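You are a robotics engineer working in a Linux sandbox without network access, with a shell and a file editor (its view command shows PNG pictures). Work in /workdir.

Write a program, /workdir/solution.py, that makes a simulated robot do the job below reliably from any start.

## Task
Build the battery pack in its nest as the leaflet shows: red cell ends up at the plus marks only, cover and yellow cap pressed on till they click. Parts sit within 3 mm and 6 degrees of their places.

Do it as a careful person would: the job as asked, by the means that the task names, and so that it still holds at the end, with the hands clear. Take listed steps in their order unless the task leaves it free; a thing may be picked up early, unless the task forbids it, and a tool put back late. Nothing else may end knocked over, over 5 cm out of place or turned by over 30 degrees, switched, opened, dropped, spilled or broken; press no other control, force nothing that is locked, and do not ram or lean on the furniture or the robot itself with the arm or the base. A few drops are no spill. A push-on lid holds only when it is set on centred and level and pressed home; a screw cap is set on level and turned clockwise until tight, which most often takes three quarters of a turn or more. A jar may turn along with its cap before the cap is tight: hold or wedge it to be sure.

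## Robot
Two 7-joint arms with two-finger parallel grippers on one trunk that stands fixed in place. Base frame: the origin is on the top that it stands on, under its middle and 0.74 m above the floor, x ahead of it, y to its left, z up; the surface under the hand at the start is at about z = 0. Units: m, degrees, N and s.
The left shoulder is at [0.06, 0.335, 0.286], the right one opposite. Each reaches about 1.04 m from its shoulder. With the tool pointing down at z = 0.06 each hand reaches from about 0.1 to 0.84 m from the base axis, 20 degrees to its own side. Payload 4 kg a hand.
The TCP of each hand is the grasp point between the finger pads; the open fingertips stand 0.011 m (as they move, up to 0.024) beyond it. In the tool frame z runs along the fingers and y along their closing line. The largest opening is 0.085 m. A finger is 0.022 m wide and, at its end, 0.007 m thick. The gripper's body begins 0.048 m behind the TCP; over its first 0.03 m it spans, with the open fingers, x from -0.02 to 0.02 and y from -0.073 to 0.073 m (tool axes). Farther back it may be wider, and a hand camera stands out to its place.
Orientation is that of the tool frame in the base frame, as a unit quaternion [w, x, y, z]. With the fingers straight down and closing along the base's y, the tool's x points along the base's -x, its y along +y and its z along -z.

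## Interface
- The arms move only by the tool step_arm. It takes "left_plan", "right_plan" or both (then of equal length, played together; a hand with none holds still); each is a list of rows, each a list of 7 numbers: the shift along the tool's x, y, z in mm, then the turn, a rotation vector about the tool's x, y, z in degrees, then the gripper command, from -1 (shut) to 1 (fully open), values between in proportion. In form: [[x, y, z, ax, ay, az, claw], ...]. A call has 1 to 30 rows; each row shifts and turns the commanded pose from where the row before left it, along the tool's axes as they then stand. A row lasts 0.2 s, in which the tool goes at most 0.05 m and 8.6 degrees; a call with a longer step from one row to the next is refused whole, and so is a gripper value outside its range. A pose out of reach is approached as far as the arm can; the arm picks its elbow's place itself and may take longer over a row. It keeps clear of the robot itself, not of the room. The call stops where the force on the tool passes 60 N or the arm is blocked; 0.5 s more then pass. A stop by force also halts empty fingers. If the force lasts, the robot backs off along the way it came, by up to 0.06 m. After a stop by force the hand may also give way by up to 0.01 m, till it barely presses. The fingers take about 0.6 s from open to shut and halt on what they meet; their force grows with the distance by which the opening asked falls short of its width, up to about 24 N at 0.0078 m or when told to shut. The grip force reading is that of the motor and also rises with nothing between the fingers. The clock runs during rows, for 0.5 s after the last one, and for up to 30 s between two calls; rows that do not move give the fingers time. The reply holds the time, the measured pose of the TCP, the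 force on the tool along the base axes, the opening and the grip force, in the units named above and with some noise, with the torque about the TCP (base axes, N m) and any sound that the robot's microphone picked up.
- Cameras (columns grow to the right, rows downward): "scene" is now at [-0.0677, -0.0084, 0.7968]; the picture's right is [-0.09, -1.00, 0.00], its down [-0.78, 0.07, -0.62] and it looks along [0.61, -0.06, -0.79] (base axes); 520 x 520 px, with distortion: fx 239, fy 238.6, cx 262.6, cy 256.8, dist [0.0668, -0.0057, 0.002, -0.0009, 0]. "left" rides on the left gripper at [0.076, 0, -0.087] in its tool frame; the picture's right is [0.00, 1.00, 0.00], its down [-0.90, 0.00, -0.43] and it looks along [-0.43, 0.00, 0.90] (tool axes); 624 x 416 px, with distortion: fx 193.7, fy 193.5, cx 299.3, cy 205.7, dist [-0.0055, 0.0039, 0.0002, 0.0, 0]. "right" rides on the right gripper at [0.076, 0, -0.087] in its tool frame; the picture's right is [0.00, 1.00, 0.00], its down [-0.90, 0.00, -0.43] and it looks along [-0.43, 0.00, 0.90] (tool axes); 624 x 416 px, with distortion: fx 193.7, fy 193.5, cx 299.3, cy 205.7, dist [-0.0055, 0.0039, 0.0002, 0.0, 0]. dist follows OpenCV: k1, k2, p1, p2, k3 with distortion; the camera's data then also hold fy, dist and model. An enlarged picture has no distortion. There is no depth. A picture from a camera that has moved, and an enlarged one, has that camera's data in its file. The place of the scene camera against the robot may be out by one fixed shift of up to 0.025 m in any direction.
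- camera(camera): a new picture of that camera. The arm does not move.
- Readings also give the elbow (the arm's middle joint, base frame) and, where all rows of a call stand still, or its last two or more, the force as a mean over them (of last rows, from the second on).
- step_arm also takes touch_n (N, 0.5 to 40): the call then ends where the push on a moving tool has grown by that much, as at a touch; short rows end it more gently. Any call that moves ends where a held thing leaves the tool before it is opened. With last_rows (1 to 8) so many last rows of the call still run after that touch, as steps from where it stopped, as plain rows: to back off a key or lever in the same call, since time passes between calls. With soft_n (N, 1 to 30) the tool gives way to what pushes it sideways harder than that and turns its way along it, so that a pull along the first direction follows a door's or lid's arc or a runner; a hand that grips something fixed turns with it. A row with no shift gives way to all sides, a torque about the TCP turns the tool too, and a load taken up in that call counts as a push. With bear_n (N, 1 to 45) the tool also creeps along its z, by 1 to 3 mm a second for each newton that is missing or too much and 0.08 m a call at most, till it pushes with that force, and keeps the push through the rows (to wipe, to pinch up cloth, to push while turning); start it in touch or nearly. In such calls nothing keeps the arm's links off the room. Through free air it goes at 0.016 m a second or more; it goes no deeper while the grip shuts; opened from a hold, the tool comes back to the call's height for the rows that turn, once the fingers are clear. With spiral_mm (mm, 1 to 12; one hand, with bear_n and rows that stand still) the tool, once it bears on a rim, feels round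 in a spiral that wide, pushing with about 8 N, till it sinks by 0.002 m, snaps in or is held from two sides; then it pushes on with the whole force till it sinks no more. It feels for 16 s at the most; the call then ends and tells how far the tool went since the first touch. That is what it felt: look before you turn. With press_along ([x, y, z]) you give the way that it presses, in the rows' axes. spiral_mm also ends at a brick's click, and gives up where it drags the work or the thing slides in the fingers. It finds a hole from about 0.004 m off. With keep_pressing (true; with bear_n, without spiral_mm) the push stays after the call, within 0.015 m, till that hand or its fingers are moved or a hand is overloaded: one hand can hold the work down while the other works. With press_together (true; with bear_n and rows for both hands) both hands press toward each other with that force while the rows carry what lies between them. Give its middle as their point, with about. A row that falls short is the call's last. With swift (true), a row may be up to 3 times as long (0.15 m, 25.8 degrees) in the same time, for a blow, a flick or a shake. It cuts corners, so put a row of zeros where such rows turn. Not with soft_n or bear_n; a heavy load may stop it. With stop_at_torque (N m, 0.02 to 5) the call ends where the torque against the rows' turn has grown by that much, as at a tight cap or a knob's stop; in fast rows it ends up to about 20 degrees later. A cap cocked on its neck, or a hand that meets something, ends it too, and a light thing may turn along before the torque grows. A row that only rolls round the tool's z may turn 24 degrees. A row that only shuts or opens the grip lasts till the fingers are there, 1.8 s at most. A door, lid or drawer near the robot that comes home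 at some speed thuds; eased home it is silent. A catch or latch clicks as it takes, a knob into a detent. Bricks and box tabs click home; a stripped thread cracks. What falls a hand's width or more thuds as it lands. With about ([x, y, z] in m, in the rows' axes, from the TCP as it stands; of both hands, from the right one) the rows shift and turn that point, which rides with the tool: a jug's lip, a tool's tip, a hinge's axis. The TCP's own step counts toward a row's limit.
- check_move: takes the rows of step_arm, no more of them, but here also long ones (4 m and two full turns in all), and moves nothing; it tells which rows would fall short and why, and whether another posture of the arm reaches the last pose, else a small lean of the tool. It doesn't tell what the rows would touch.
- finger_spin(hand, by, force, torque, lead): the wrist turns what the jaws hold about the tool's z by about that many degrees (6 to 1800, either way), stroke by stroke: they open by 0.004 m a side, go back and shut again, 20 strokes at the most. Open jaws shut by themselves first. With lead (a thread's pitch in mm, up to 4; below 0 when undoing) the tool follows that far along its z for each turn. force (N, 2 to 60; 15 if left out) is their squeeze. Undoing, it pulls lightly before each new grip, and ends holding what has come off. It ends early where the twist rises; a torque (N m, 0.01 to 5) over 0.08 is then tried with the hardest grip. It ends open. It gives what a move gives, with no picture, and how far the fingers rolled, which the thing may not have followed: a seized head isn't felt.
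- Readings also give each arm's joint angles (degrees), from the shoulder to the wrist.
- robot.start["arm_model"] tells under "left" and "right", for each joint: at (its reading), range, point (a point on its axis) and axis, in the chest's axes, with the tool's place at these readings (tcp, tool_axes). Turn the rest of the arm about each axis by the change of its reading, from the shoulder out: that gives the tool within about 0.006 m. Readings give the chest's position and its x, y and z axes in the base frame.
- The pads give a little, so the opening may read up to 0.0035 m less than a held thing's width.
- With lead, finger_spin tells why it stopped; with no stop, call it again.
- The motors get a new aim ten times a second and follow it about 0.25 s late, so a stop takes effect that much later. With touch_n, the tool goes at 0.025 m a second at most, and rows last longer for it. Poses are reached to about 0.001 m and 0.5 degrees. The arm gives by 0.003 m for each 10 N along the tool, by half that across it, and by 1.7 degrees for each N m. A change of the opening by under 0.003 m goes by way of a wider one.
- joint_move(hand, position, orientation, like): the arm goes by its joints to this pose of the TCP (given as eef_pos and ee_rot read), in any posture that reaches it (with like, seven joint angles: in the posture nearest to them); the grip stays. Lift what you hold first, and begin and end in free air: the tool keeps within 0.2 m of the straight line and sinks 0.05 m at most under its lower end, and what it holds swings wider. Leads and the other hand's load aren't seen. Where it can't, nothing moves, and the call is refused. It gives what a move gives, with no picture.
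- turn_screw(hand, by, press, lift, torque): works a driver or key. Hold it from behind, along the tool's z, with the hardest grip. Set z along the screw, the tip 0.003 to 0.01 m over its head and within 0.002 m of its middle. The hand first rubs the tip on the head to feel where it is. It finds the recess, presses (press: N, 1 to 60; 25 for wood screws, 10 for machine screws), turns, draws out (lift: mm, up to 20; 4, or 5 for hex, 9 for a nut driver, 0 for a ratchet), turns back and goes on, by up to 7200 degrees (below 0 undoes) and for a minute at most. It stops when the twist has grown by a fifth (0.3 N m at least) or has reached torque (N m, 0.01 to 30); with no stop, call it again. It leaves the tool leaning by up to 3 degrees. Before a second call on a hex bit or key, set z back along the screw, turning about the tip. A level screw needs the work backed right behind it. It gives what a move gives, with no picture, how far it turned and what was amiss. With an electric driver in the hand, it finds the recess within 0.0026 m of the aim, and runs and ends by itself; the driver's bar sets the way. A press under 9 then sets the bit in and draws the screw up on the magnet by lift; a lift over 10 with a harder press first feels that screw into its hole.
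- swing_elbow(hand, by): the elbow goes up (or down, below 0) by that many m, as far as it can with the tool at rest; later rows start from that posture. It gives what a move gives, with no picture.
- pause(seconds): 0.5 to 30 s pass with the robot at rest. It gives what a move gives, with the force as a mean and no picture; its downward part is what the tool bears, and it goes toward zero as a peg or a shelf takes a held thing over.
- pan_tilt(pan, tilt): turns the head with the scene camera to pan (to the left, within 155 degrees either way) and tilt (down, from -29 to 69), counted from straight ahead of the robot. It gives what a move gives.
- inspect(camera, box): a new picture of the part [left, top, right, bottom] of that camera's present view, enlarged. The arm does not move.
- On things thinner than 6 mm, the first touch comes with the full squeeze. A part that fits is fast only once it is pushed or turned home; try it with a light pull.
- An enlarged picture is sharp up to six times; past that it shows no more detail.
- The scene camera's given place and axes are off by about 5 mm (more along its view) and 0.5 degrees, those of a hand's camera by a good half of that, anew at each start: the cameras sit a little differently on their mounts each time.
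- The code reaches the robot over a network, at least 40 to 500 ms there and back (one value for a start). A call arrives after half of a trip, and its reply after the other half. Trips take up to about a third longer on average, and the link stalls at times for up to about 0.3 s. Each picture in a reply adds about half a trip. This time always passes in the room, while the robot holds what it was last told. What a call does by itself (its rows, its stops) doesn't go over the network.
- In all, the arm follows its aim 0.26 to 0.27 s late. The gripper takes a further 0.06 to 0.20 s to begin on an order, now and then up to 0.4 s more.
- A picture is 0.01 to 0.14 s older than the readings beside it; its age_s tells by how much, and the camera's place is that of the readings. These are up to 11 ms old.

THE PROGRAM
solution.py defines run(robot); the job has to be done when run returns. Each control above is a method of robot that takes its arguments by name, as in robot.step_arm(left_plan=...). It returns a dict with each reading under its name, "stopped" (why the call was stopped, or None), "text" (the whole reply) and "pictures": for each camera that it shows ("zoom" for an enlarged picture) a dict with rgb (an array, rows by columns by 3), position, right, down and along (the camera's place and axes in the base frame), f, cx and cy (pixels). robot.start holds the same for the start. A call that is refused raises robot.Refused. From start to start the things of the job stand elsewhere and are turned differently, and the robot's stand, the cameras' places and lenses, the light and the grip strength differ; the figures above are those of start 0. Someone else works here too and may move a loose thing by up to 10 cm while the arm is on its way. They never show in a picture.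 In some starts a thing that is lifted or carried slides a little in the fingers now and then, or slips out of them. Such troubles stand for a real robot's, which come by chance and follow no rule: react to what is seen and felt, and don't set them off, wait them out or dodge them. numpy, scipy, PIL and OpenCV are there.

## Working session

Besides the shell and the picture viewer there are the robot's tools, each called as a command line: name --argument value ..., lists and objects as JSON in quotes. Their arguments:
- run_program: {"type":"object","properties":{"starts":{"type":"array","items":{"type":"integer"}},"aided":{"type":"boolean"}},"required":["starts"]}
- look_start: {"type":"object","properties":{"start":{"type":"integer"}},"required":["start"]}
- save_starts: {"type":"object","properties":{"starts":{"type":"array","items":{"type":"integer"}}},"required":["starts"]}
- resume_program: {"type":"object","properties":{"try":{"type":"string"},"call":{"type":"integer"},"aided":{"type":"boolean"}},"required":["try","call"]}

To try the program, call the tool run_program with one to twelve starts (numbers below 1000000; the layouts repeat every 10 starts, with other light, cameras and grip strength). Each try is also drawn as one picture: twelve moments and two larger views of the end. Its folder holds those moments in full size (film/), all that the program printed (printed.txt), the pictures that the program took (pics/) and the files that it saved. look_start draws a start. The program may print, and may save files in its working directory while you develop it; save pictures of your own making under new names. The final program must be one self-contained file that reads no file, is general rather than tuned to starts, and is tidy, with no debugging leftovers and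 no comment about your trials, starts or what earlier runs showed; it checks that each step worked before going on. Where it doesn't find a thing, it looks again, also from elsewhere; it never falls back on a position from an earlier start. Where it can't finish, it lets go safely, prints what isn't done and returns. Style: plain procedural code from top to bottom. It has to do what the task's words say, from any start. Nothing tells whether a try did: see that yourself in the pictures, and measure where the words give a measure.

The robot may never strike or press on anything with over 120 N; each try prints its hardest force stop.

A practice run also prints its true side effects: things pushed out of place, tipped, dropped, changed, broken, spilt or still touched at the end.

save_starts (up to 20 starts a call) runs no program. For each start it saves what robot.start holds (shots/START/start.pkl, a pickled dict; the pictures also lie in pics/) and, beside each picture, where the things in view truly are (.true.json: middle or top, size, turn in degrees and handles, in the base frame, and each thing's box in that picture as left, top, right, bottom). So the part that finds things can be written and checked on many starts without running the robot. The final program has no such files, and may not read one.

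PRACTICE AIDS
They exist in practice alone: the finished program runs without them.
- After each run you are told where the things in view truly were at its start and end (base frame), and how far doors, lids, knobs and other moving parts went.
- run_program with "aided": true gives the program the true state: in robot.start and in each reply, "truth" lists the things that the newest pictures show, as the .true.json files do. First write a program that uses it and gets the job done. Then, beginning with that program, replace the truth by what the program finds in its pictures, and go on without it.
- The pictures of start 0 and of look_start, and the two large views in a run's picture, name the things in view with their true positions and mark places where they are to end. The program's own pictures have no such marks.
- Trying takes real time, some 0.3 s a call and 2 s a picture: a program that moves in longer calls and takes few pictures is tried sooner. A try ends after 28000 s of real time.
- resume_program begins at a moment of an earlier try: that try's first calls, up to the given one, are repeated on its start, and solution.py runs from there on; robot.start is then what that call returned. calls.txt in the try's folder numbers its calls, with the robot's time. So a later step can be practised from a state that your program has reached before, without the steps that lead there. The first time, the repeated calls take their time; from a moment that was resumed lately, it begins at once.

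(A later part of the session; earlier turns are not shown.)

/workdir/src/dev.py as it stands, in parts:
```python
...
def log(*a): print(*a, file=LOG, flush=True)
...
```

run_program --starts '[40,41,42,43,44,45,46,47,48,49]' --aided true

```text
start 40: the program ran to its end; ended at 679 s after 335 calls; force stops 0; side effects: none; picture: runs/020_start40/film.png
truly, at the start (base frame, m): pack shell middle [0.387, -0.227, 0.012], turned 84.0 degrees; pack cell middle [0.462, -0.216, 0.039], turned 90.0 degrees; pack cell middle [0.462, -0.3, 0.039], turned 90.0 degrees; pack cell middle [0.462, -0.258, 0.039], turned 90.0 degrees; pack cell middle [0.462, -0.342, 0.039], turned 90.0 degrees; pack cell middle [0.462, -0.384, 0.039], turned 90.0 degrees; pack cell middle [0.508, -0.258, 0.039], turned 90.0 degrees; pack cell middle [0.508, -0.216, 0.039], turned 90.0 degrees; pack cell middle [0.508, -0.3, 0.039], turned 90.0 degrees; pack cell middle [0.508, -0.342, 0.039], turned 90.0 degrees; pack cell middle [0.508, -0.384, 0.039], turned 90.0 degrees; cell frame middle [0.355, -0.433, 0.008], turned 55.0 degrees; narrow bus plate middle [0.524, 0.086, 0.012], turned 86.0 degrees; wide bus plate middle [0.528, 0.138, 0.012], turned 86.0 degrees; wide bus plate middle [0.532, 0.198, 0.012], turned 86.0 degrees; protection board middle [0.4, 0.163, 0.011], turned 76.0 degrees
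truly, at the end (base frame, m): pack shell middle [0.425, -0.05, 0.02], turned 90.0 degrees; pack cell middle [0.413, -0.093, 0.044], turned -3.0 degrees; pack cell middle [0.413, -0.05, 0.044], turned 90.0 degrees; pack cell middle [0.457, -0.507, 0.033], turned 46.0 degrees; pack cell middle [0.462, -0.342, 0.039], turned 90.0 degrees; pack cell middle [0.413, -0.007, 0.044], turned 89.0 degrees; pack cell middle [0.438, -0.093, 0.044], turned 125.0 degrees; pack cell middle [0.413, -0.072, 0.044], turned 90.0 degrees; pack cell middle [0.508, -0.3, 0.039], turned 90.0 degrees; pack cell middle [0.438, -0.05, 0.044], turned 90.0 degrees; pack cell middle [0.438, -0.008, 0.044], turned 90.0 degrees; cell frame middle [0.355, -0.433, 0.008], turned 55.0 degrees; narrow bus plate middle [0.524, 0.086, 0.012], turned 86.0 degrees; wide bus plate middle [0.528, 0.138, 0.012], turned 86.0 degrees; wide bus plate middle [0.532, 0.198, 0.012], turned 86.0 degrees; protection board middle [0.4, 0.163, 0.011], turned 76.0 degrees
cell 1: the cell 1 has left the fingers
cell 7: the cell 7 has left the fingers
cell 2: the cell 2 has left the fingers
cell 2: the right hand fell short of its goal
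cell 2: the right hand fell short of its goal
cell 2: the right hand fell short of its goal
cell 2: the right hand fell short of its goal
cell 2: the right hand fell short of its goal
cell 2: the right hand fell short of its goal
cell 2: the right hand fell short of its goal
Not finished: the cell 2 could not be set in
^^^^^^^^^
  File "solution.py", line 755, in make_room
    travel(robot, other, np.array([400.0, SIDE[other] * aside, 300.0]), upright(180), 300)
    ~~~~~~^^^^^^^^^^^^^^^^^^^^^^^^^^^^^^^^^^^^^^^^^^^^^^^^^^^^^^^^^^^^^^^^^^^^^^^^^^^^^^^^
  File "solution.py", line 157, in travel
    raise Trouble('the %s hand fell short of its goal' % hand)
<run_path>.Trouble: the right hand fell short of its goal

start 41: the program ran to its end; ended at 1020 s after 532 calls; force stops 0; side effects: none; picture: runs/020_start41/film.png
truly, at the start (base frame, m): pack shell middle [0.389, -0.217, 0.012], turned 107.0 degrees; pack cell middle [0.462, -0.216, 0.039], turned 90.0 degrees; pack cell middle [0.462, -0.3, 0.039], turned 90.0 degrees; pack cell middle [0.462, -0.258, 0.039], turned 90.0 degrees; pack cell middle [0.462, -0.342, 0.039], turned 90.0 degrees; pack cell middle [0.462, -0.384, 0.039], turned 90.0 degrees; pack cell middle [0.508, -0.258, 0.039], turned 90.0 degrees; pack cell middle [0.508, -0.216, 0.039], turned 90.0 degrees; pack cell middle [0.508, -0.3, 0.039], turned 90.0 degrees; pack cell middle [0.508, -0.342, 0.039], turned 90.0 degrees; pack cell middle [0.508, -0.384, 0.039], turned 90.0 degrees; cell frame middle [0.285, -0.274, 0.008], turned 93.0 degrees; narrow bus plate middle [0.562, 0.079, 0.012], turned 91.0 degrees; wide bus plate middle [0.561, 0.131, 0.012], turned 91.0 degrees; wide bus plate middle [0.56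, 0.192, 0.012], turned 91.0 degrees; protection board middle [0.404, 0.148, 0.011], turned 65.0 degrees
truly, at the end (base frame, m): pack shell middle [0.425, -0.05, 0.02], turned -90.0 degrees; pack cell middle [0.412, -0.093, 0.043], turned 90.0 degrees; pack cell middle [0.412, -0.05, 0.043], turned 84.0 degrees; pack cell middle [0.437, -0.071, 0.043], turned 90.0 degrees; pack cell middle [0.551, -0.06, 0.009], turned 90.0 degrees; pack cell middle [0.412, -0.007, 0.043], turned 90.0 degrees; pack cell middle [0.437, -0.093, 0.043], turned 91.0 degrees; pack cell middle [0.412, -0.071, 0.043], turned 90.0 degrees; pack cell middle [0.412, -0.029, 0.043], turned 90.0 degrees; pack cell middle [0.438, -0.05, 0.043], turned 90.0 degrees; pack cell middle [0.437, -0.007, 0.044], turned 90.0 degrees; cell frame middle [0.285, -0.274, 0.008], turned 93.0 degrees; narrow bus plate middle [0.562, 0.079, 0.012], turned 91.0 degrees; wide bus plate middle [0.561, 0.131, 0.012], turned 91.0 degrees; wide bus plate middle [0.56, 0.192, 0.012], turned 91.0 degrees; protection board middle [0.404, 0.148, 0.011], turned 65.0 degrees
shell: the shell has left the fingers
shell: the shell does not go in
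shell: stopped in row 24 (right hand): the arm was blocked (hand on the other arm); the commanded pose is now the measured one
shell: the left hand fell short of its goal
shell: the left hand fell short of its goal
cell 4: the cell 4 has left the fingers
cell 4: stopped in row 5 (right hand): the held thing left the tool; the commanded pose is now the measured one
Not finished: the cell 4 could not be set in

start 42: the program ran to its end; ended at 353 s after 170 calls; force stops 0; side effects: none; picture: runs/020_start42/film.png
truly, at the start (base frame, m): pack shell middle [0.382, -0.235, 0.012], turned 107.0 degrees; pack cell middle [0.462, -0.216, 0.039], turned 90.0 degrees; pack cell middle [0.462, -0.3, 0.039], turned 90.0 degrees; pack cell middle [0.462, -0.258, 0.039], turned 90.0 degrees; pack cell middle [0.462, -0.342, 0.039], turned 90.0 degrees; pack cell middle [0.462, -0.384, 0.039], turned 90.0 degrees; pack cell middle [0.508, -0.258, 0.039], turned 90.0 degrees; pack cell middle [0.508, -0.216, 0.039], turned 90.0 degrees; pack cell middle [0.508, -0.3, 0.039], turned 90.0 degrees; pack cell middle [0.508, -0.342, 0.039], turned 90.0 degrees; pack cell middle [0.508, -0.384, 0.039], turned 90.0 degrees; cell frame middle [0.336, -0.385, 0.008], turned 101.0 degrees; narrow bus plate middle [0.472, 0.159, 0.012], turned 72.0 degrees; wide bus plate middle [0.489, 0.208, 0.012], turned 72.0 degrees; wide bus plate middle [0.508, 0.266, 0.012], turned 72.0 degrees; protection board middle [0.362, 0.177, 0.011], turned 90.0 degrees
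truly, at the end (base frame, m): pack shell middle [0.382, -0.235, 0.012], turned 90.0 degrees; pack cell middle [0.462, -0.216, 0.039], turned 90.0 degrees; pack cell middle [0.462, -0.3, 0.039], turned 90.0 degrees; pack cell middle [0.462, -0.258, 0.039], turned 90.0 degrees; pack cell middle [0.462, -0.342, 0.039], turned 90.0 degrees; pack cell middle [0.462, -0.384, 0.039], turned 90.0 degrees; pack cell middle [0.508, -0.258, 0.039], turned 90.0 degrees; pack cell middle [0.508, -0.216, 0.039], turned 90.0 degrees; pack cell middle [0.508, -0.3, 0.039], turned 90.0 degrees; pack cell middle [0.508, -0.342, 0.039], turned 90.0 degrees; pack cell middle [0.508, -0.384, 0.039], turned 90.0 degrees; cell frame middle [0.336, -0.385, 0.008], turned 90.0 degrees; narrow bus plate middle [0.474, 0.159, 0.012], turned 90.0 degrees; wide bus plate middle [0.489, 0.208, 0.012], turned 72.0 degrees; wide bus plate middle [0.507, 0.266, 0.012], turned 90.0 degrees; protection board middle [0.362, 0.177, 0.011], turned 90.0 degrees

start 43: the program ran to its end; ended at 375 s after 135 calls; force stops 0; side effects: none; picture: runs/020_start43/film.png
truly, at the start (base frame, m): pack shell middle [0.35, -0.228, 0.012], turned 101.0 degrees; pack cell middle [0.462, -0.216, 0.039], turned 90.0 degrees; pack cell middle [0.462, -0.3, 0.039], turned 90.0 degrees; pack cell middle [0.462, -0.258, 0.039], turned 90.0 degrees; pack cell middle [0.462, -0.342, 0.039], turned 90.0 degrees; pack cell middle [0.462, -0.384, 0.039], turned 90.0 degrees; pack cell middle [0.508, -0.258, 0.039], turned 90.0 degrees; pack cell middle [0.508, -0.216, 0.039], turned 90.0 degrees; pack cell middle [0.508, -0.3, 0.039], turned 90.0 degrees; pack cell middle [0.508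, -0.342, 0.039], turned 90.0 degrees; pack cell middle [0.508, -0.384, 0.039], turned 90.0 degrees; cell frame middle [0.327, -0.415, 0.008], turned 122.0 degrees; narrow bus plate middle [0.56, 0.082, 0.012], turned 98.0 degrees; wide bus plate middle [0.552, 0.133, 0.012], turned 98.0 degrees; wide bus plate middle [0.543, 0.193, 0.012], turned 98.0 degrees; protection board middle [0.37, 0.169, 0.011], turned 79.0 degrees
truly, at the end (base frame, m): pack shell middle [0.425, -0.05, 0.02], turned 90.0 degrees; pack cell middle [0.465, -0.162, 0.009], turned -103.0 degrees; pack cell middle [0.462, -0.3, 0.039], turned 90.0 degrees; pack cell middle [0.462, -0.258, 0.039], turned 90.0 degrees; pack cell middle [0.462, -0.342, 0.039], turned 90.0 degrees; pack cell middle [0.462, -0.384, 0.039], turned 90.0 degrees; pack cell middle [0.508, -0.258, 0.039], turned 90.0 degrees; pack cell middle [0.508, -0.216, 0.039], turned 90.0 degrees; pack cell middle [0.508, -0.3, 0.039], turned 90.0 degrees; pack cell middle [0.508, -0.342, 0.039], turned 90.0 degrees; pack cell middle [0.508, -0.384, 0.039], turned 90.0 degrees; cell frame middle [0.327, -0.415, 0.008], turned 122.0 degrees; narrow bus plate middle [0.56, 0.082, 0.012], turned 98.0 degrees; wide bus plate middle [0.552, 0.133, 0.012], turned 98.0 degrees; wide bus plate middle [0.543, 0.193, 0.012], turned 98.0 degrees; protection board middle [0.37, 0.169, 0.011], turned 79.0 degrees
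cell 1: the cell 1 has left the fingers
cell 1: the cell 1 has left the fingers
cell 1: the fingers met something beside the cell 1
cell 1: the fingers met something beside the cell 1
cell 1: the fingers met something beside the cell 1
cell 1: the fingers met something beside the cell 1
cell 1: the left hand fell short of its goal
cell 1: the left hand fell short of its goal
cell 1: the left hand fell short of its goal
cell 1: the fingers met something beside the cell 1
Not finished: the cell 1 could not be set in
^^^^^^^^^^
  File "solution.py", line 755, in make_room
    travel(robot, other, np.array([400.0, SIDE[other] * aside, 300.0]), upright(180), 300)
    ~~~~~~^^^^^^^^^^^^^^^^^^^^^^^^^^^^^^^^^^^^^^^^^^^^^^^^^^^^^^^^^^^^^^^^^^^^^^^^^^^^^^^^
  File "solution.py", line 157, in travel
    raise Trouble('the %s hand fell short of its goal' % hand)
<run_path>.Trouble: the left hand fell short of its goal

start 44: the program ran to its end; ended at 539 s after 275 calls; force stops 0; side effects: none; picture: runs/020_start44/film.png
truly, at the start (base frame, m): pack shell middle [0.386, -0.237, 0.012], turned 83.0 degrees; pack cell middle [0.462, -0.216, 0.039], turned 90.0 degrees; pack cell middle [0.462, -0.3, 0.039], turned 90.0 degrees; pack cell middle [0.462, -0.258, 0.039], turned 90.0 degrees; pack cell middle [0.462, -0.342, 0.039], turned 90.0 degrees; pack cell middle [0.462, -0.384, 0.039], turned 90.0 degrees; pack cell middle [0.508, -0.258, 0.039], turned 90.0 degrees; pack cell middle [0.508, -0.216, 0.039], turned 90.0 degrees; pack cell middle [0.508, -0.3, 0.039], turned 90.0 degrees; pack cell middle [0.508, -0.342, 0.039], turned 90.0 degrees; pack cell middle [0.508, -0.384, 0.039], turned 90.0 degrees; cell frame middle [0.252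, -0.367, 0.008], turned 93.0 degrees; narrow bus plate middle [0.55, 0.006, 0.012], turned 91.0 degrees; wide bus plate middle [0.549, 0.058, 0.012], turned 91.0 degrees; wide bus plate middle [0.549, 0.119, 0.012], turned 91.0 degrees; protection board middle [0.408, 0.138, 0.011], turned 86.0 degrees
truly, at the end (base frame, m): pack shell middle [0.425, -0.05, 0.02], turned 90.0 degrees; pack cell middle [0.412, -0.092, 0.043], turned 90.0 degrees; pack cell middle [0.412, -0.049, 0.044], turned 90.0 degrees; pack cell middle [0.437, -0.071, 0.044], turned 90.0 degrees; pack cell middle [0.462, -0.342, 0.039], turned 90.0 degrees; pack cell middle [0.413, -0.007, 0.044], turned 90.0 degrees; pack cell middle [0.437, -0.093, 0.043], turned 80.0 degrees; pack cell middle [0.412, -0.071, 0.044], turned 90.0 degrees; pack cell middle [0.509, -0.16, 0.009], turned 101.0 degrees; pack cell middle [0.437, -0.05, 0.044], turned 90.0 degrees; pack cell middle [0.438, -0.006, 0.044], turned 90.0 degrees; cell frame middle [0.252, -0.367, 0.008], turned 93.0 degrees; narrow bus plate middle [0.55, 0.006, 0.012], turned 91.0 degrees; wide bus plate middle [0.549, 0.058, 0.012], turned 91.0 degrees; wide bus plate middle [0.549, 0.119, 0.012], turned 91.0 degrees; protection board middle [0.408, 0.138, 0.011], turned 86.0 degrees
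cell 7: the cell 7 has left the fingers
cell 8: the cell 8 has left the fingers
cell 8: the fingers met something beside the cell 8
cell 8: the fingers met something beside the cell 8
cell 8: the fingers met something beside the cell 8
cell 8: the fingers met something beside the cell 8
cell 8: the fingers met something beside the cell 8
cell 8: the fingers met something beside the cell 8
cell 8: the fingers met something beside the cell 8
cell 8: the fingers met something beside the cell 8
cell 8: the fingers met something beside the cell 8
Not finished: the cell 8 could not be set in

start 45: the program ran to its end; ended at 336 s after 142 calls; force stops 0; side effects: none; picture: runs/020_start45/film.png
truly, at the start (base frame, m): pack shell middle [0.375, -0.123, 0.012], turned 98.0 degrees; pack cell middle [0.462, -0.116, 0.039], turned 90.0 degrees; pack cell middle [0.462, -0.2, 0.039], turned 90.0 degrees; pack cell middle [0.462, -0.158, 0.039], turned 90.0 degrees; pack cell middle [0.462, -0.242, 0.039], turned 90.0 degrees; pack cell middle [0.462, -0.284, 0.039], turned 90.0 degrees; pack cell middle [0.508, -0.158, 0.039], turned 90.0 degrees; pack cell middle [0.508, -0.116, 0.039], turned 90.0 degrees; pack cell middle [0.508, -0.2, 0.039], turned 90.0 degrees; pack cell middle [0.508, -0.242, 0.039], turned 90.0 degrees; pack cell middle [0.508, -0.284, 0.039], turned 90.0 degrees; cell frame middle [0.326, -0.311, 0.008], turned 77.0 degrees; narrow bus plate middle [0.558, 0.243, 0.012], turned 97.0 degrees; wide bus plate middle [0.552, 0.294, 0.012], turned 97.0 degrees; wide bus plate middle [0.544, 0.355, 0.012], turned 97.0 degrees; protection board middle [0.367, 0.227, 0.011], turned 77.0 degrees
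truly, at the end (base frame, m): pack shell middle [0.375, -0.122, 0.012], turned 90.0 degrees; pack cell middle [0.462, -0.116, 0.039], turned 90.0 degrees; pack cell middle [0.462, -0.2, 0.039], turned 90.0 degrees; pack cell middle [0.462, -0.158, 0.039], turned 90.0 degrees; pack cell middle [0.462, -0.242, 0.039], turned 90.0 degrees; pack cell middle [0.462, -0.284, 0.039], turned 90.0 degrees; pack cell middle [0.508, -0.158, 0.039], turned 90.0 degrees; pack cell middle [0.508, -0.116, 0.039], turned 90.0 degrees; pack cell middle [0.508, -0.2, 0.039], turned 90.0 degrees; pack cell middle [0.508, -0.242, 0.039], turned 90.0 degrees; pack cell middle [0.508, -0.284, 0.039], turned 90.0 degrees; cell frame middle [0.326, -0.311, 0.008], turned 77.0 degrees; narrow bus plate middle [0.558, 0.243, 0.012], turned 97.0 degrees; wide bus plate middle [0.552, 0.294, 0.012], turned 97.0 degrees; wide bus plate middle [0.552, 0.171, 0.007], turned -92.0 degrees; protection board middle [0.367, 0.227, 0.011], turned 77.0 degrees
wide plate: the fingers did not close on the wide plate
wide plate: the fingers did not close on the wide plate
wide plate: the left hand fell short of its goal
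wide plate: the left hand fell short of its goal
wide plate: the fingers did not close on the wide plate
wide plate: the fingers did not close on the wide plate
wide plate: the left hand fell short of its goal
wide plate: the fingers did not close on the wide plate
wide plate: the left hand fell short of its goal
wide plate: the fingers did not close on the wide plate
^^^^^^^^^^
  File "solution.py", line 755, in make_room
    travel(robot, other, np.array([400.0, SIDE[other] * aside, 300.0]), upright(180), 300)
    ~~~~~~^^^^^^^^^^^^^^^^^^^^^^^^^^^^^^^^^^^^^^^^^^^^^^^^^^^^^^^^^^^^^^^^^^^^^^^^^^^^^^^^
  File "solution.py", line 157, in travel
    raise Trouble('the %s hand fell short of its goal' % hand)
<run_path>.Trouble: the left hand fell short of its goal

start 46: the program ran to its end; ended at 340 s after 163 calls; force stops 0; side effects: none; picture: runs/020_start46/film.png
truly, at the start (base frame, m): pack shell middle [0.38, -0.096, 0.012], turned 90.0 degrees; pack cell middle [0.462, -0.116, 0.039], turned 90.0 degrees; pack cell middle [0.462, -0.2, 0.039], turned 90.0 degrees; pack cell middle [0.462, -0.158, 0.039], turned 90.0 degrees; pack cell middle [0.462, -0.242, 0.039], turned 90.0 degrees; pack cell middle [0.462, -0.284, 0.039], turned 90.0 degrees; pack cell middle [0.508, -0.158, 0.039], turned 90.0 degrees; pack cell middle [0.508, -0.116, 0.039], turned 90.0 degrees; pack cell middle [0.508, -0.2, 0.039], turned 90.0 degrees; pack cell middle [0.508, -0.242, 0.039], turned 90.0 degrees; pack cell middle [0.508, -0.284, 0.039], turned 90.0 degrees; cell frame middle [0.367, -0.31, 0.008], turned 90.0 degrees; narrow bus plate middle [0.483, 0.256, 0.012], turned 78.0 degrees; wide bus plate middle [0.494, 0.307, 0.012],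 turned 78.0 degrees; wide bus plate middle [0.506, 0.367, 0.012], turned 78.0 degrees; protection board middle [0.365, 0.255, 0.011], turned 93.0 degrees
truly, at the end (base frame, m): pack shell middle [0.38, -0.094, 0.012], turned 90.0 degrees; pack cell middle [0.462, -0.116, 0.039], turned 90.0 degrees; pack cell middle [0.462, -0.2, 0.039], turned 90.0 degrees; pack cell middle [0.462, -0.158, 0.039], turned 90.0 degrees; pack cell middle [0.462, -0.242, 0.039], turned 90.0 degrees; pack cell middle [0.462, -0.284, 0.039], turned 90.0 degrees; pack cell middle [0.508, -0.158, 0.039], turned 90.0 degrees; pack cell middle [0.508, -0.116, 0.039], turned 90.0 degrees; pack cell middle [0.508, -0.2, 0.039], turned 90.0 degrees; pack cell middle [0.508, -0.242, 0.039], turned 90.0 degrees; pack cell middle [0.508, -0.284, 0.039], turned 90.0 degrees; cell frame middle [0.368, -0.309, 0.008], turned 90.0 degrees; narrow bus plate middle [0.483, 0.256, 0.012], turned 78.0 degrees; wide bus plate middle [0.494, 0.307, 0.012], turned 78.0 degrees; wide bus plate middle [0.506, 0.367, 0.012], turned 78.0 degrees; protection board middle [0.365, 0.255, 0.011], turned 93.0 degrees

start 47: the program ran to its end; ended at 111 s after 42 calls; force stops 0; side effects: none; picture: runs/020_start47/film.png
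truly, at the start (base frame, m): pack shell middle [0.348, -0.064, 0.012], turned 114.0 degrees; pack cell middle [0.462, -0.116, 0.039], turned 90.0 degrees; pack cell middle [0.462, -0.2, 0.039], turned 90.0 degrees; pack cell middle [0.462, -0.158, 0.039], turned 90.0 degrees; pack cell middle [0.462, -0.242, 0.039], turned 90.0 degrees; pack cell middle [0.462, -0.284, 0.039], turned 90.0 degrees; pack cell middle [0.508, -0.158, 0.039], turned 90.0 degrees; pack cell middle [0.508, -0.116, 0.039], turned 90.0 degrees; pack cell middle [0.508, -0.2, 0.039], turned 90.0 degrees; pack cell middle [0.508, -0.242, 0.039], turned 90.0 degrees; pack cell middle [0.508, -0.284, 0.039], turned 90.0 degrees; cell frame middle [0.289, -0.313, 0.008], turned 79.0 degrees; narrow bus plate middle [0.461, 0.246, 0.012], turned 87.0 degrees; wide bus plate middle [0.463, 0.298, 0.012], turned 87.0 degrees; wide bus plate middle [0.466, 0.359, 0.012], turned 87.0 degrees; protection board middle [0.328, 0.158, 0.011], turned 97.0 degrees
truly, at the end (base frame, m): pack shell middle [0.348, -0.064, 0.012], turned 114.0 degrees; pack cell middle [0.462, -0.116, 0.039], turned 90.0 degrees; pack cell middle [0.462, -0.2, 0.039], turned 90.0 degrees; pack cell middle [0.462, -0.158, 0.039], turned 90.0 degrees; pack cell middle [0.462, -0.242, 0.039], turned 90.0 degrees; pack cell middle [0.462, -0.284, 0.039], turned 90.0 degrees; pack cell middle [0.508, -0.158, 0.039], turned 90.0 degrees; pack cell middle [0.508, -0.116, 0.039], turned 90.0 degrees; pack cell middle [0.508, -0.2, 0.039], turned 90.0 degrees; pack cell middle [0.508, -0.242, 0.039], turned 90.0 degrees; pack cell middle [0.508, -0.284, 0.039], turned 90.0 degrees; cell frame middle [0.289, -0.313, 0.008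], turned 79.0 degrees; narrow bus plate middle [0.461, 0.246, 0.012], turned 87.0 degrees; wide bus plate middle [0.463, 0.298, 0.012], turned 87.0 degrees; wide bus plate middle [0.466, 0.359, 0.012], turned 87.0 degrees; protection board middle [0.328, 0.158, 0.011], turned 97.0 degrees
Not finished: the cap is not to be found

start 48: the program ran to its end; ended at 574 s after 268 calls; force stops 0; side effects: none; picture: runs/020_start48/film.png
truly, at the start (base frame, m): pack shell middle [0.384, -0.244, 0.012], turned 74.0 degrees; pack cell middle [0.462, -0.216, 0.039], turned 90.0 degrees; pack cell middle [0.462, -0.3, 0.039], turned 90.0 degrees; pack cell middle [0.462, -0.258, 0.039], turned 90.0 degrees; pack cell middle [0.462, -0.342, 0.039], turned 90.0 degrees; pack cell middle [0.462, -0.384, 0.039], turned 90.0 degrees; pack cell middle [0.508, -0.258, 0.039], turned 90.0 degrees; pack cell middle [0.508, -0.216, 0.039], turned 90.0 degrees; pack cell middle [0.508, -0.3, 0.039], turned 90.0 degrees; pack cell middle [0.508, -0.342, 0.039], turned 90.0 degrees; pack cell middle [0.508, -0.384, 0.039], turned 90.0 degrees; cell frame middle [0.275, -0.351, 0.008], turned 71.0 degrees; narrow bus plate middle [0.562, 0.07, 0.012], turned 113.0 degrees; wide bus plate middle [0.542, 0.118, 0.012], turned 113.0 degrees; wide bus plate middle [0.518, 0.174, 0.012], turned 113.0 degrees; protection board middle [0.365, 0.099, 0.011], turned 83.0 degrees
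truly, at the end (base frame, m): pack shell middle [0.384, -0.244, 0.012], turned 74.0 degrees; pack cell middle [0.462, -0.216, 0.039], turned 90.0 degrees; pack cell middle [0.462, -0.3, 0.039], turned 90.0 degrees; pack cell middle [0.462, -0.258, 0.039], turned 90.0 degrees; pack cell middle [0.462, -0.342, 0.039], turned 90.0 degrees; pack cell middle [0.462, -0.384, 0.039], turned 90.0 degrees; pack cell middle [0.508, -0.258, 0.039], turned 90.0 degrees; pack cell middle [0.508, -0.216, 0.039], turned 90.0 degrees; pack cell middle [0.508, -0.3, 0.039], turned 90.0 degrees; pack cell middle [0.508, -0.342, 0.039], turned 90.0 degrees; pack cell middle [0.508, -0.384, 0.039], turned 90.0 degrees; cell frame middle [0.275, -0.351, 0.008], turned 71.0 degrees; narrow bus plate middle [0.563, 0.07, 0.012], turned 90.0 degrees; wide bus plate middle [0.542, 0.118, 0.012], turned 113.0 degrees; wide bus plate middle [0.518, 0.174, 0.012], turned 113.0 degrees; protection board middle [0.365, 0.099, 0.011], turned 83.0 degrees
button: the fingers did not close on the button
button: the fingers did not close on the button
button: the fingers did not close on the button
button: the fingers did not close on the button
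button: the fingers did not close on the button
button: the fingers did not close on the button
button: the fingers did not close on the button
button: the left hand fell short of its goal
button: the fingers did not close on the button
button: the fingers did not close on the button

start 49: the program ran to its end; ended at 939 s after 358 calls; force stops 0; side effects: none; picture: runs/020_start49/film.png
truly, at the start (base frame, m): pack shell middle [0.328, -0.332, 0.012], turned 105.0 degrees; pack cell middle [0.462, -0.316, 0.039], turned 90.0 degrees; pack cell middle [0.462, -0.4, 0.039], turned 90.0 degrees; pack cell middle [0.462, -0.358, 0.039], turned 90.0 degrees; pack cell middle [0.462, -0.442, 0.039], turned 90.0 degrees; pack cell middle [0.462, -0.484, 0.039], turned 90.0 degrees; pack cell middle [0.508, -0.358, 0.039], turned 90.0 degrees; pack cell middle [0.508, -0.316, 0.039], turned 90.0 degrees; pack cell middle [0.508, -0.4, 0.039], turned 90.0 degrees; pack cell middle [0.508, -0.442, 0.039], turned 90.0 degrees; pack cell middle [0.508, -0.484, 0.039], turned 90.0 degrees; cell frame middle [0.336, -0.5, 0.008], turned 59.0 degrees; narrow bus plate middle [0.504, -0.004, 0.012], turned 85.0 degrees; wide bus plate middle [0.508, 0.048, 0.012], turned 85.0 degrees; wide bus plate middle [0.513, 0.108, 0.012], turned 85.0 degrees; protection board middle [0.374, 0.059, 0.011], turned 76.0 degrees
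truly, at the end (base frame, m): pack shell middle [0.328, -0.332, 0.012], turned 105.0 degrees; pack cell middle [0.462, -0.316, 0.039], turned 90.0 degrees; pack cell middle [0.462, -0.4, 0.039], turned 90.0 degrees; pack cell middle [0.462, -0.358, 0.039], turned 90.0 degrees; pack cell middle [0.462, -0.442, 0.039], turned 90.0 degrees; pack cell middle [0.462, -0.484, 0.039], turned 90.0 degrees; pack cell middle [0.508, -0.358, 0.039], turned 90.0 degrees; pack cell middle [0.508, -0.316, 0.039], turned 90.0 degrees; pack cell middle [0.508, -0.4, 0.039], turned 90.0 degrees; pack cell middle [0.508, -0.442, 0.039], turned 90.0 degrees; pack cell middle [0.508, -0.484, 0.039], turned 90.0 degrees; cell frame middle [0.336, -0.5, 0.008], turned 59.0 degrees; narrow bus plate middle [0.504, -0.004, 0.012], turned 85.0 degrees; wide bus plate middle [0.508, 0.048, 0.012], turned 85.0 degrees; wide bus plate middle [0.513, 0.108, 0.012], turned 85.0 degrees; protection board middle [0.554, 0.39, 0.007], turned -135.0 degrees
cap: the left hand fell short of its goal
cap: the left hand fell short of its goal
cap: the left hand fell short of its goal
```

```bash
cd /workdir; cat > sl.sh <<'E'
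grep -v "^  locate v[1-4] \|^calib\|  stop \|  inserted\|  after\|^  File\|^    [a-z~^]\|^    *[~^]" runs/$1/log.txt | sed 's/; the commanded.*//; s/  */ /g; s/<run_path>.//; s/\[ /[/g' | awk -v a="$2" 'a=="" || $0 ~ a {f=1} f' | cut -c1-${4:-200} | head -${3:-40}
E
sh sl.sh 020_start40 INJECT 62
```

```text
 INJECT drop cell 1 f 0.41 row 2 8
 RETRY Trouble: the cell 1 has left the fingers call 54
 locate v19 plus cell none 0.00
 hunt v20 plus cell [450.5 -166.8 15.1][8.3 40.8 99.4] 0.73
 RETRY measure v24 cell 1 [450.5 -166.8 15.1][8.3 40.8 99.4] -> [449.3 -168.1 7.6][0. -64.3 -90.6] tilt 64 share 0.93 truth pack cell [0.4 -0.2 0.3] tilt 64 yaw 86.0
 picked right psi 269 grip [16. 0. 65.] held [-23. 0. 62.4] w 18.2 f 35.1 lean 35
 hold v26 [0.1 0.2 1.5] [0. 1.1 0.1] 1.00 SLID truth-est [-1.2 -0.4 1.1] tilt 1
 RETRY set_down [552. -92. 0.][0. 0. -135.] got [0.5 -0.4 -0.9]
 locate v27 plus cell [551.1 -93. 0. ][0. 0. 0.] 1.00
 picked right psi 225 grip [0. 0. 74.4] held [-0.1 0. 73.7] w 18.5 f 34.5 lean 0
 hold v28 [0.2 0.5 0.4] [-0.5 0.2 0. ] 0.99 truth-est [-0.3 -0.2 0.1] tilt 0
cell 7 call 95 t 195.3
 locate v30 plus cell [508.3 -257.9 6. ][0. 0. 0.] 0.80
 picked right psi 180 grip [0. 0. 74.4] held [-0.3 0. 73.9] w 18.1 f 34.8 lean 0
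 INJECT drop cell 7 f 0.24 row 2 12
 RETRY Trouble: the cell 7 has left the fingers call 102
 locate v31 plus cell none 0.00
 hunt v32 plus cell [510.4 -256.2 2.2][3.8 5.2 -102.6] 0.51
 RETRY measure v36 cell 7 [510.4 -256.2 2.2][3.8 5.2 -102.6] -> [509.5 -257. 16.6][14.1 13.2 -100.8] tilt 19 share 0.83 truth pack cell [-0.4 -0.4 -0.3] tilt 20 yaw 80.0
 picked right psi 134 grip [0. 0. 74.4] held [0.8 0. 75.1] w 18.4 f 34.6 lean 0
 hold v38 [1.8 0.7 0.5] [-0.7 1.8 0. ] 0.99 SLID truth-est [-0.1 0.6 0.2] tilt 2
cell 3 call 129 t 267.5
 locate v40 plus cell [462. -299.9 6. ][0. 0. 0.] 0.82
 picked right psi 180 grip [0. 0. 74.4] held [0.2 0. 75.2] w 18.7 f 34.8 lean 0
 hold v41 [0.3 0.4 -0.3] [-0.3 0.3 0. ] 0.99 truth-est [-0.7 -0.4 -0.5] tilt 0
cell 9 call 145 t 298.1
 locate v43 plus cell [508.4 -341.7 6. ][0. 0. 0.] 0.81
 picked right psi 180 grip [0. 0. 74.4] held [0.4 0. 73.9] w 18.3 f 35.0 lean 0
 hold v44 [-0.1 -0.5 -0. ] [0.6 -0.1 0. ] 0.94 truth-est [-0. -0.6 -0.5] tilt 1
cell 5 call 161 t 329.3
 locate v46 plus cell [462.2 -384.1 6. ][0. 0. 0.] 0.81
 picked right psi 180 grip [0. 0. 74.4] held [-0.1 0. 74.2] w 18.7 f 34.7 lean 0
 hold v47 [-0. -0.7 -0.5] [0.7 -0. -0. ] 0.99 truth-est [0.2 0.2 -1. ] tilt 1
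cell 10 call 177 t 362.0
 locate v49 plus cell [508.2 -383.8 6. ][0. 0. 0.] 0.81
 picked right psi 180 grip [0. 0. 74.4] held [0.1 0. 75.3] w 18.2 f 35.0 lean 0
 hold v50 [0.3 0.9 -0.3] [-0.9 0.3 -0. ] 0.93 truth-est [-0.6 0.3 -0.4] tilt 1
cell 6 call 191 t 391.6
 locate v52 minus cell [508.3 -215.9 6. ][0. 0. 0.] 0.80
 picked right psi 180 grip [0. 0. 76.4] held [0.8 0. 76.1] w 18.3 f 35.3 lean 0
 hold v53 [-0.1 0.5 -0. ] [-0.5 -0.1 0. ] 0.99 truth-est [-0.5 0.6 0.3] tilt 179
cell 2 call 207 t 418.9
 locate v55 minus cell [462.2 -257.8 6. ][0. 0. 0.] 0.81
 picked right psi 180 grip [0. 0. 76.4] held [1. 0. 76.3] w 18.6 f 34.6 lean 0
 INJECT drop cell 2 f 0.30 row 2 11
 RETRY Trouble: the cell 2 has left the fingers call 214
 locate v56 minus cell [453.9 -230.5 6. ][0. 0. 0.] 0.14
 hunt v57 minus cell [465.3 -236.8 113.4][-178.1 0.8 -39.9] 0.50
 RETRY measure v61 cell 2 [465.3 -236.8 113.4][-178.1 0.8 -39.9] -> [464.8 -235.1 89.3][-180. -0.1 83.5] tilt 180 share 0.98 truth pack cell [0.2 0. 0.2] tilt 180 yaw 88.0
 picked right psi 88 grip [-19.3 0. 6. ] held [-16.1 0. 11.8] w 18.3 f 34.6 lean 125
 hold v64 [-2.1 0. 3.6] [-0.2 4. 0.2] 0.81 SLID truth-est [1. 0.2 0.8] tilt 91
 RETRY set_down [423.5 -508. 9. ][0. 90. 0.] got [-0.6 0.1 1.1]
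 picked right psi 180 grip [-19.3 0. 59. ] held [-35.7 0. 50.6] w 18.5 f 34.5 lean 55
 hold v67 [0.7 -0.6 0.1] [0.4 0.6 0.6] 0.63 truth-est [0. 1. -1.5] tilt 1
 RETRY set_down [456. -508. 0.][0. 0. 45.] got [0.9 0.4 0.9]
 locate v68 minus cell [457. -507.1 0. ][0. 0. 0.] 0.15
 hunt v69 minus cell [462.6 -351.8 87. ][175. -8.7 125.8] 0.37
 hunt v73 minus cell [457.6 -509.3 0.2][-4.8 6. 40.1] 0.42
 RETRY Trouble: the right hand fell short of its goal call 269
 locate v74 minus cell [456.8 -507. 0. ][0. 0. 0.] 0.22
 hunt v75 minus cell [462.1 -343.3 23.1][7.9 1.6 -8.5] 0.38
 hunt v79 minus cell [460.2 -500.3 65. ][172.3 -3. -35.2] 0.41
```

```bash
cd /workdir && ls && wc -l src/*.py && cat src/motion.py
```

```text
__pycache__
ba.py
base.py
fd2.py
fd3.py
fitdims.py
lg.sh
mk.sh
mki.sh
off.py
pics
runs
shots
sl.sh
solution.py
src
start0
tmp
tools.py
   73 src/dev.py
   59 src/dev0.py
   45 src/inject.py
  674 src/main.py
  167 src/motion.py
   12 src/t1.py
   16 src/t2.py
   26 src/t3.py
   22 src/t4.py
  550 src/vision.py
 1644 total
"""Builds the battery pack in its nest, in the order of the leaflet. Lengths are in mm, angles in degrees."""
from itertools import product

import cv2
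import numpy as np
from scipy import ndimage
from scipy.optimize import least_squares
from scipy.spatial import ConvexHull
from scipy.spatial.transform import Rotation

HANDS = ('left', 'right')
SIDE = {'left': 1, 'right': -1}
DOWN = np.diag([-1.0, 1.0, -1.0])
UP = np.array([0.0, 0.0, 1.0])
SHOULDER = np.array([60.0, 335.0, 286.0])
UPPER_ARM, FOREARM, HAND_LENGTH = 421.0, 314.5, 309.5

now = {}        # the latest readings
sounds = []     # what has been heard
aim = {}        # hand -> commanded position and orientation
jaws = {}       # hand -> commanded opening
lens = {}       # hand -> its camera's place, axes and lens as given at the start
mount = {}      # hand -> correction of that camera's place and turn
gains = {}      # hand -> colour balance of that camera
where = {}      # thing -> its pose, while it stands outside the pack
built = {}      # thing -> its pose in the pack
kinds = {}      # thing -> its kind
pack = {}       # pose of the nest and height of what has been built in it


class Trouble(Exception):
    """A step did not work."""


# ---------------------------------------------------------------- moving

def turn(axis, degrees):
    return Rotation.from_euler(axis, degrees, degrees=True).as_matrix()


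def upright(yaw):
    return turn('z', yaw) @ DOWN


def wrist_of(hand, tool):
    """The wrist as seen from the shoulder."""
    return tool[0] - HAND_LENGTH * tool[1][:, 2] - SHOULDER * [1, SIDE[hand], 1]


def heading(hand, tool):
    """The tool's yaw, counted within the range of the wrist, and how far that is from the middle of the range."""
    x, y, _ = wrist_of(hand, tool)
    middle = 180 + np.degrees(np.arctan2(y, x))
    twist = wrap(np.degrees(np.arctan2(-tool[1][0, 1], tool[1][1, 1])) - middle)
    return middle + twist, twist


def strain(hand, tool):
    """A cost that grows steeply where a pose nears the limits of the elbow or the wrist."""
    wrist = wrist_of(hand, tool)
    span = np.linalg.norm(wrist)
    along = wrist / span
    across = UP - along * along[2]
    ahead = (UPPER_ARM ** 2 - FOREARM ** 2 + span ** 2) / (2 * span)
    forearm = wrist - ahead * along - np.sqrt(max(UPPER_ARM ** 2 - ahead ** 2, 0)) * across / np.linalg.norm(across)
    bend = np.degrees(np.arccos(forearm @ tool[1][:, 2] / np.linalg.norm(forearm)))
    twist = abs(heading(hand, tool)[1])
    return twist / 100 + 3 * max(0, 256 - span, span - 712) + 6 * (max(0, bend - 110) + max(0, twist - 155))


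def tcp(hand):
    w, x, y, z = now[hand + '_ee_rot']
    return np.array(now[hand + '_eef_pos']) * 1000, Rotation.from_quat([x, y, z, w]).as_matrix()


def opening(hand):
    return now[hand + '_gripper_width'] * 1000


def force(hand):
    return np.array(now[hand + '_wrist_force'])


def tip_length(width):
    """How far the fingertips stand beyond the TCP at this opening."""
    return np.sqrt(57.5 ** 2 - (width / 2 - 5.5) ** 2) - 33.0


def angle_between(a, b):
    return np.degrees(Rotation.from_matrix(a.T @ b).magnitude())


def note(reply):
    now.update(reply)
    sounds.append(reply.get('heard') or '')


def move(robot, hand, targets, width=None, step=30.0, rest=2, **options):
    """Go through the poses on straight lines. Returns why the arm stopped, or None."""
    if width is not None:
        jaws[hand] = width
    claw = float(np.clip(jaws[hand] / 42.6 - 1, -1, 1))
    p, R = aim[hand]
    rows = []
    for goal, goal_R in targets:
        p0, R0 = p, R
        spin = Rotation.from_matrix(R0.T @ goal_R).as_rotvec()
        n = int(max(1, np.ceil(np.linalg.norm(goal - p0) / step), np.ceil(np.degrees(np.linalg.norm(spin)) / 8)))
        for k in range(1, n + 1):
            shift = np.round(R.T @ (p0 + (goal - p0) * k / n - p), 1)
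            left_to_turn = R.T @ R0 @ Rotation.from_rotvec(spin * k / n).as_matrix()
            twist = np.round(Rotation.from_matrix(left_to_turn).as_rotvec(degrees=True), 1)
            rows.append([*map(float, shift), *map(float, twist), claw])
            p, R = p + R @ shift, R @ Rotation.from_rotvec(twist, degrees=True).as_matrix()
    rows += [[0.0] * 6 + [claw]] * rest
    for first in range(0, len(rows), 30):
        note(robot.step_arm(**{hand + '_plan': rows[first:first + 30]}, **options))
        if now['stopped']:
            aim[hand] = tcp(hand)
            return now['stopped']
    at, at_R = tcp(hand)
    if rest and np.linalg.norm(force(hand)) < 2.5:
        astray = np.linalg.norm(at - p) > 4 or angle_between(at_R, R) > 2
        share = 1.0 if astray else 0.15
        p = p + share * (at - p)
        R = R @ Rotation.from_rotvec(share * Rotation.from_matrix(R.T @ at_R).as_rotvec()).as_matrix()
    aim[hand] = p, R
    return None


def settle(robot, hand, p, R):
    """Take out the error that friction in the joints has left, sideways above all."""
    for _ in range(3):
        at, at_R = tcp(hand)
        if np.hypot(*(p - at)[:2]) < 0.4 and abs(p[2] - at[2]) < 1.2 and angle_between(at_R, R) < 0.5:
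            return None
        stopped = move(robot, hand, [(aim[hand][0] + 0.8 * (p - at), R @ at_R.T @ aim[hand][1])])
        if stopped:
            return stopped
    return None


def travel(robot, hand, p, R, height, width=None, slack=6):
    """Rise to the height, cross over and come down to the pose."""
    p0, R0 = aim[hand]
    height = max(height, p[2])
    start, end = np.r_[p0[:2], max(height, p0[2])], np.r_[p[:2], height]
    swing = heading(hand, (p, R))[0] - heading(hand, (p0, R0))[0]
    way = [(start, R0)] if start[2] > p0[2] + 1 else []
    if abs(swing) > 120:
        way.append(((start + end) / 2, turn('z', swing / 2) @ R0))
    way += [(end, R)] + ([(p, R)] if height > p[2] + 1 else [])
    stopped = move(robot, hand, way, width)
    if stopped:
        raise Trouble(stopped)
    if np.linalg.norm(tcp(hand)[0] - p) > slack:
        raise Trouble('the %s hand fell short of its goal' % hand)


def rise(robot, hand, by):
    p, R = aim[hand]
    return move(robot, hand, [(p + max(by, 0) * UP, R)], step=10)


def set_jaws(robot, hand, width):
    move(robot, hand, [], width=width, rest=3)
    return opening(hand)
```

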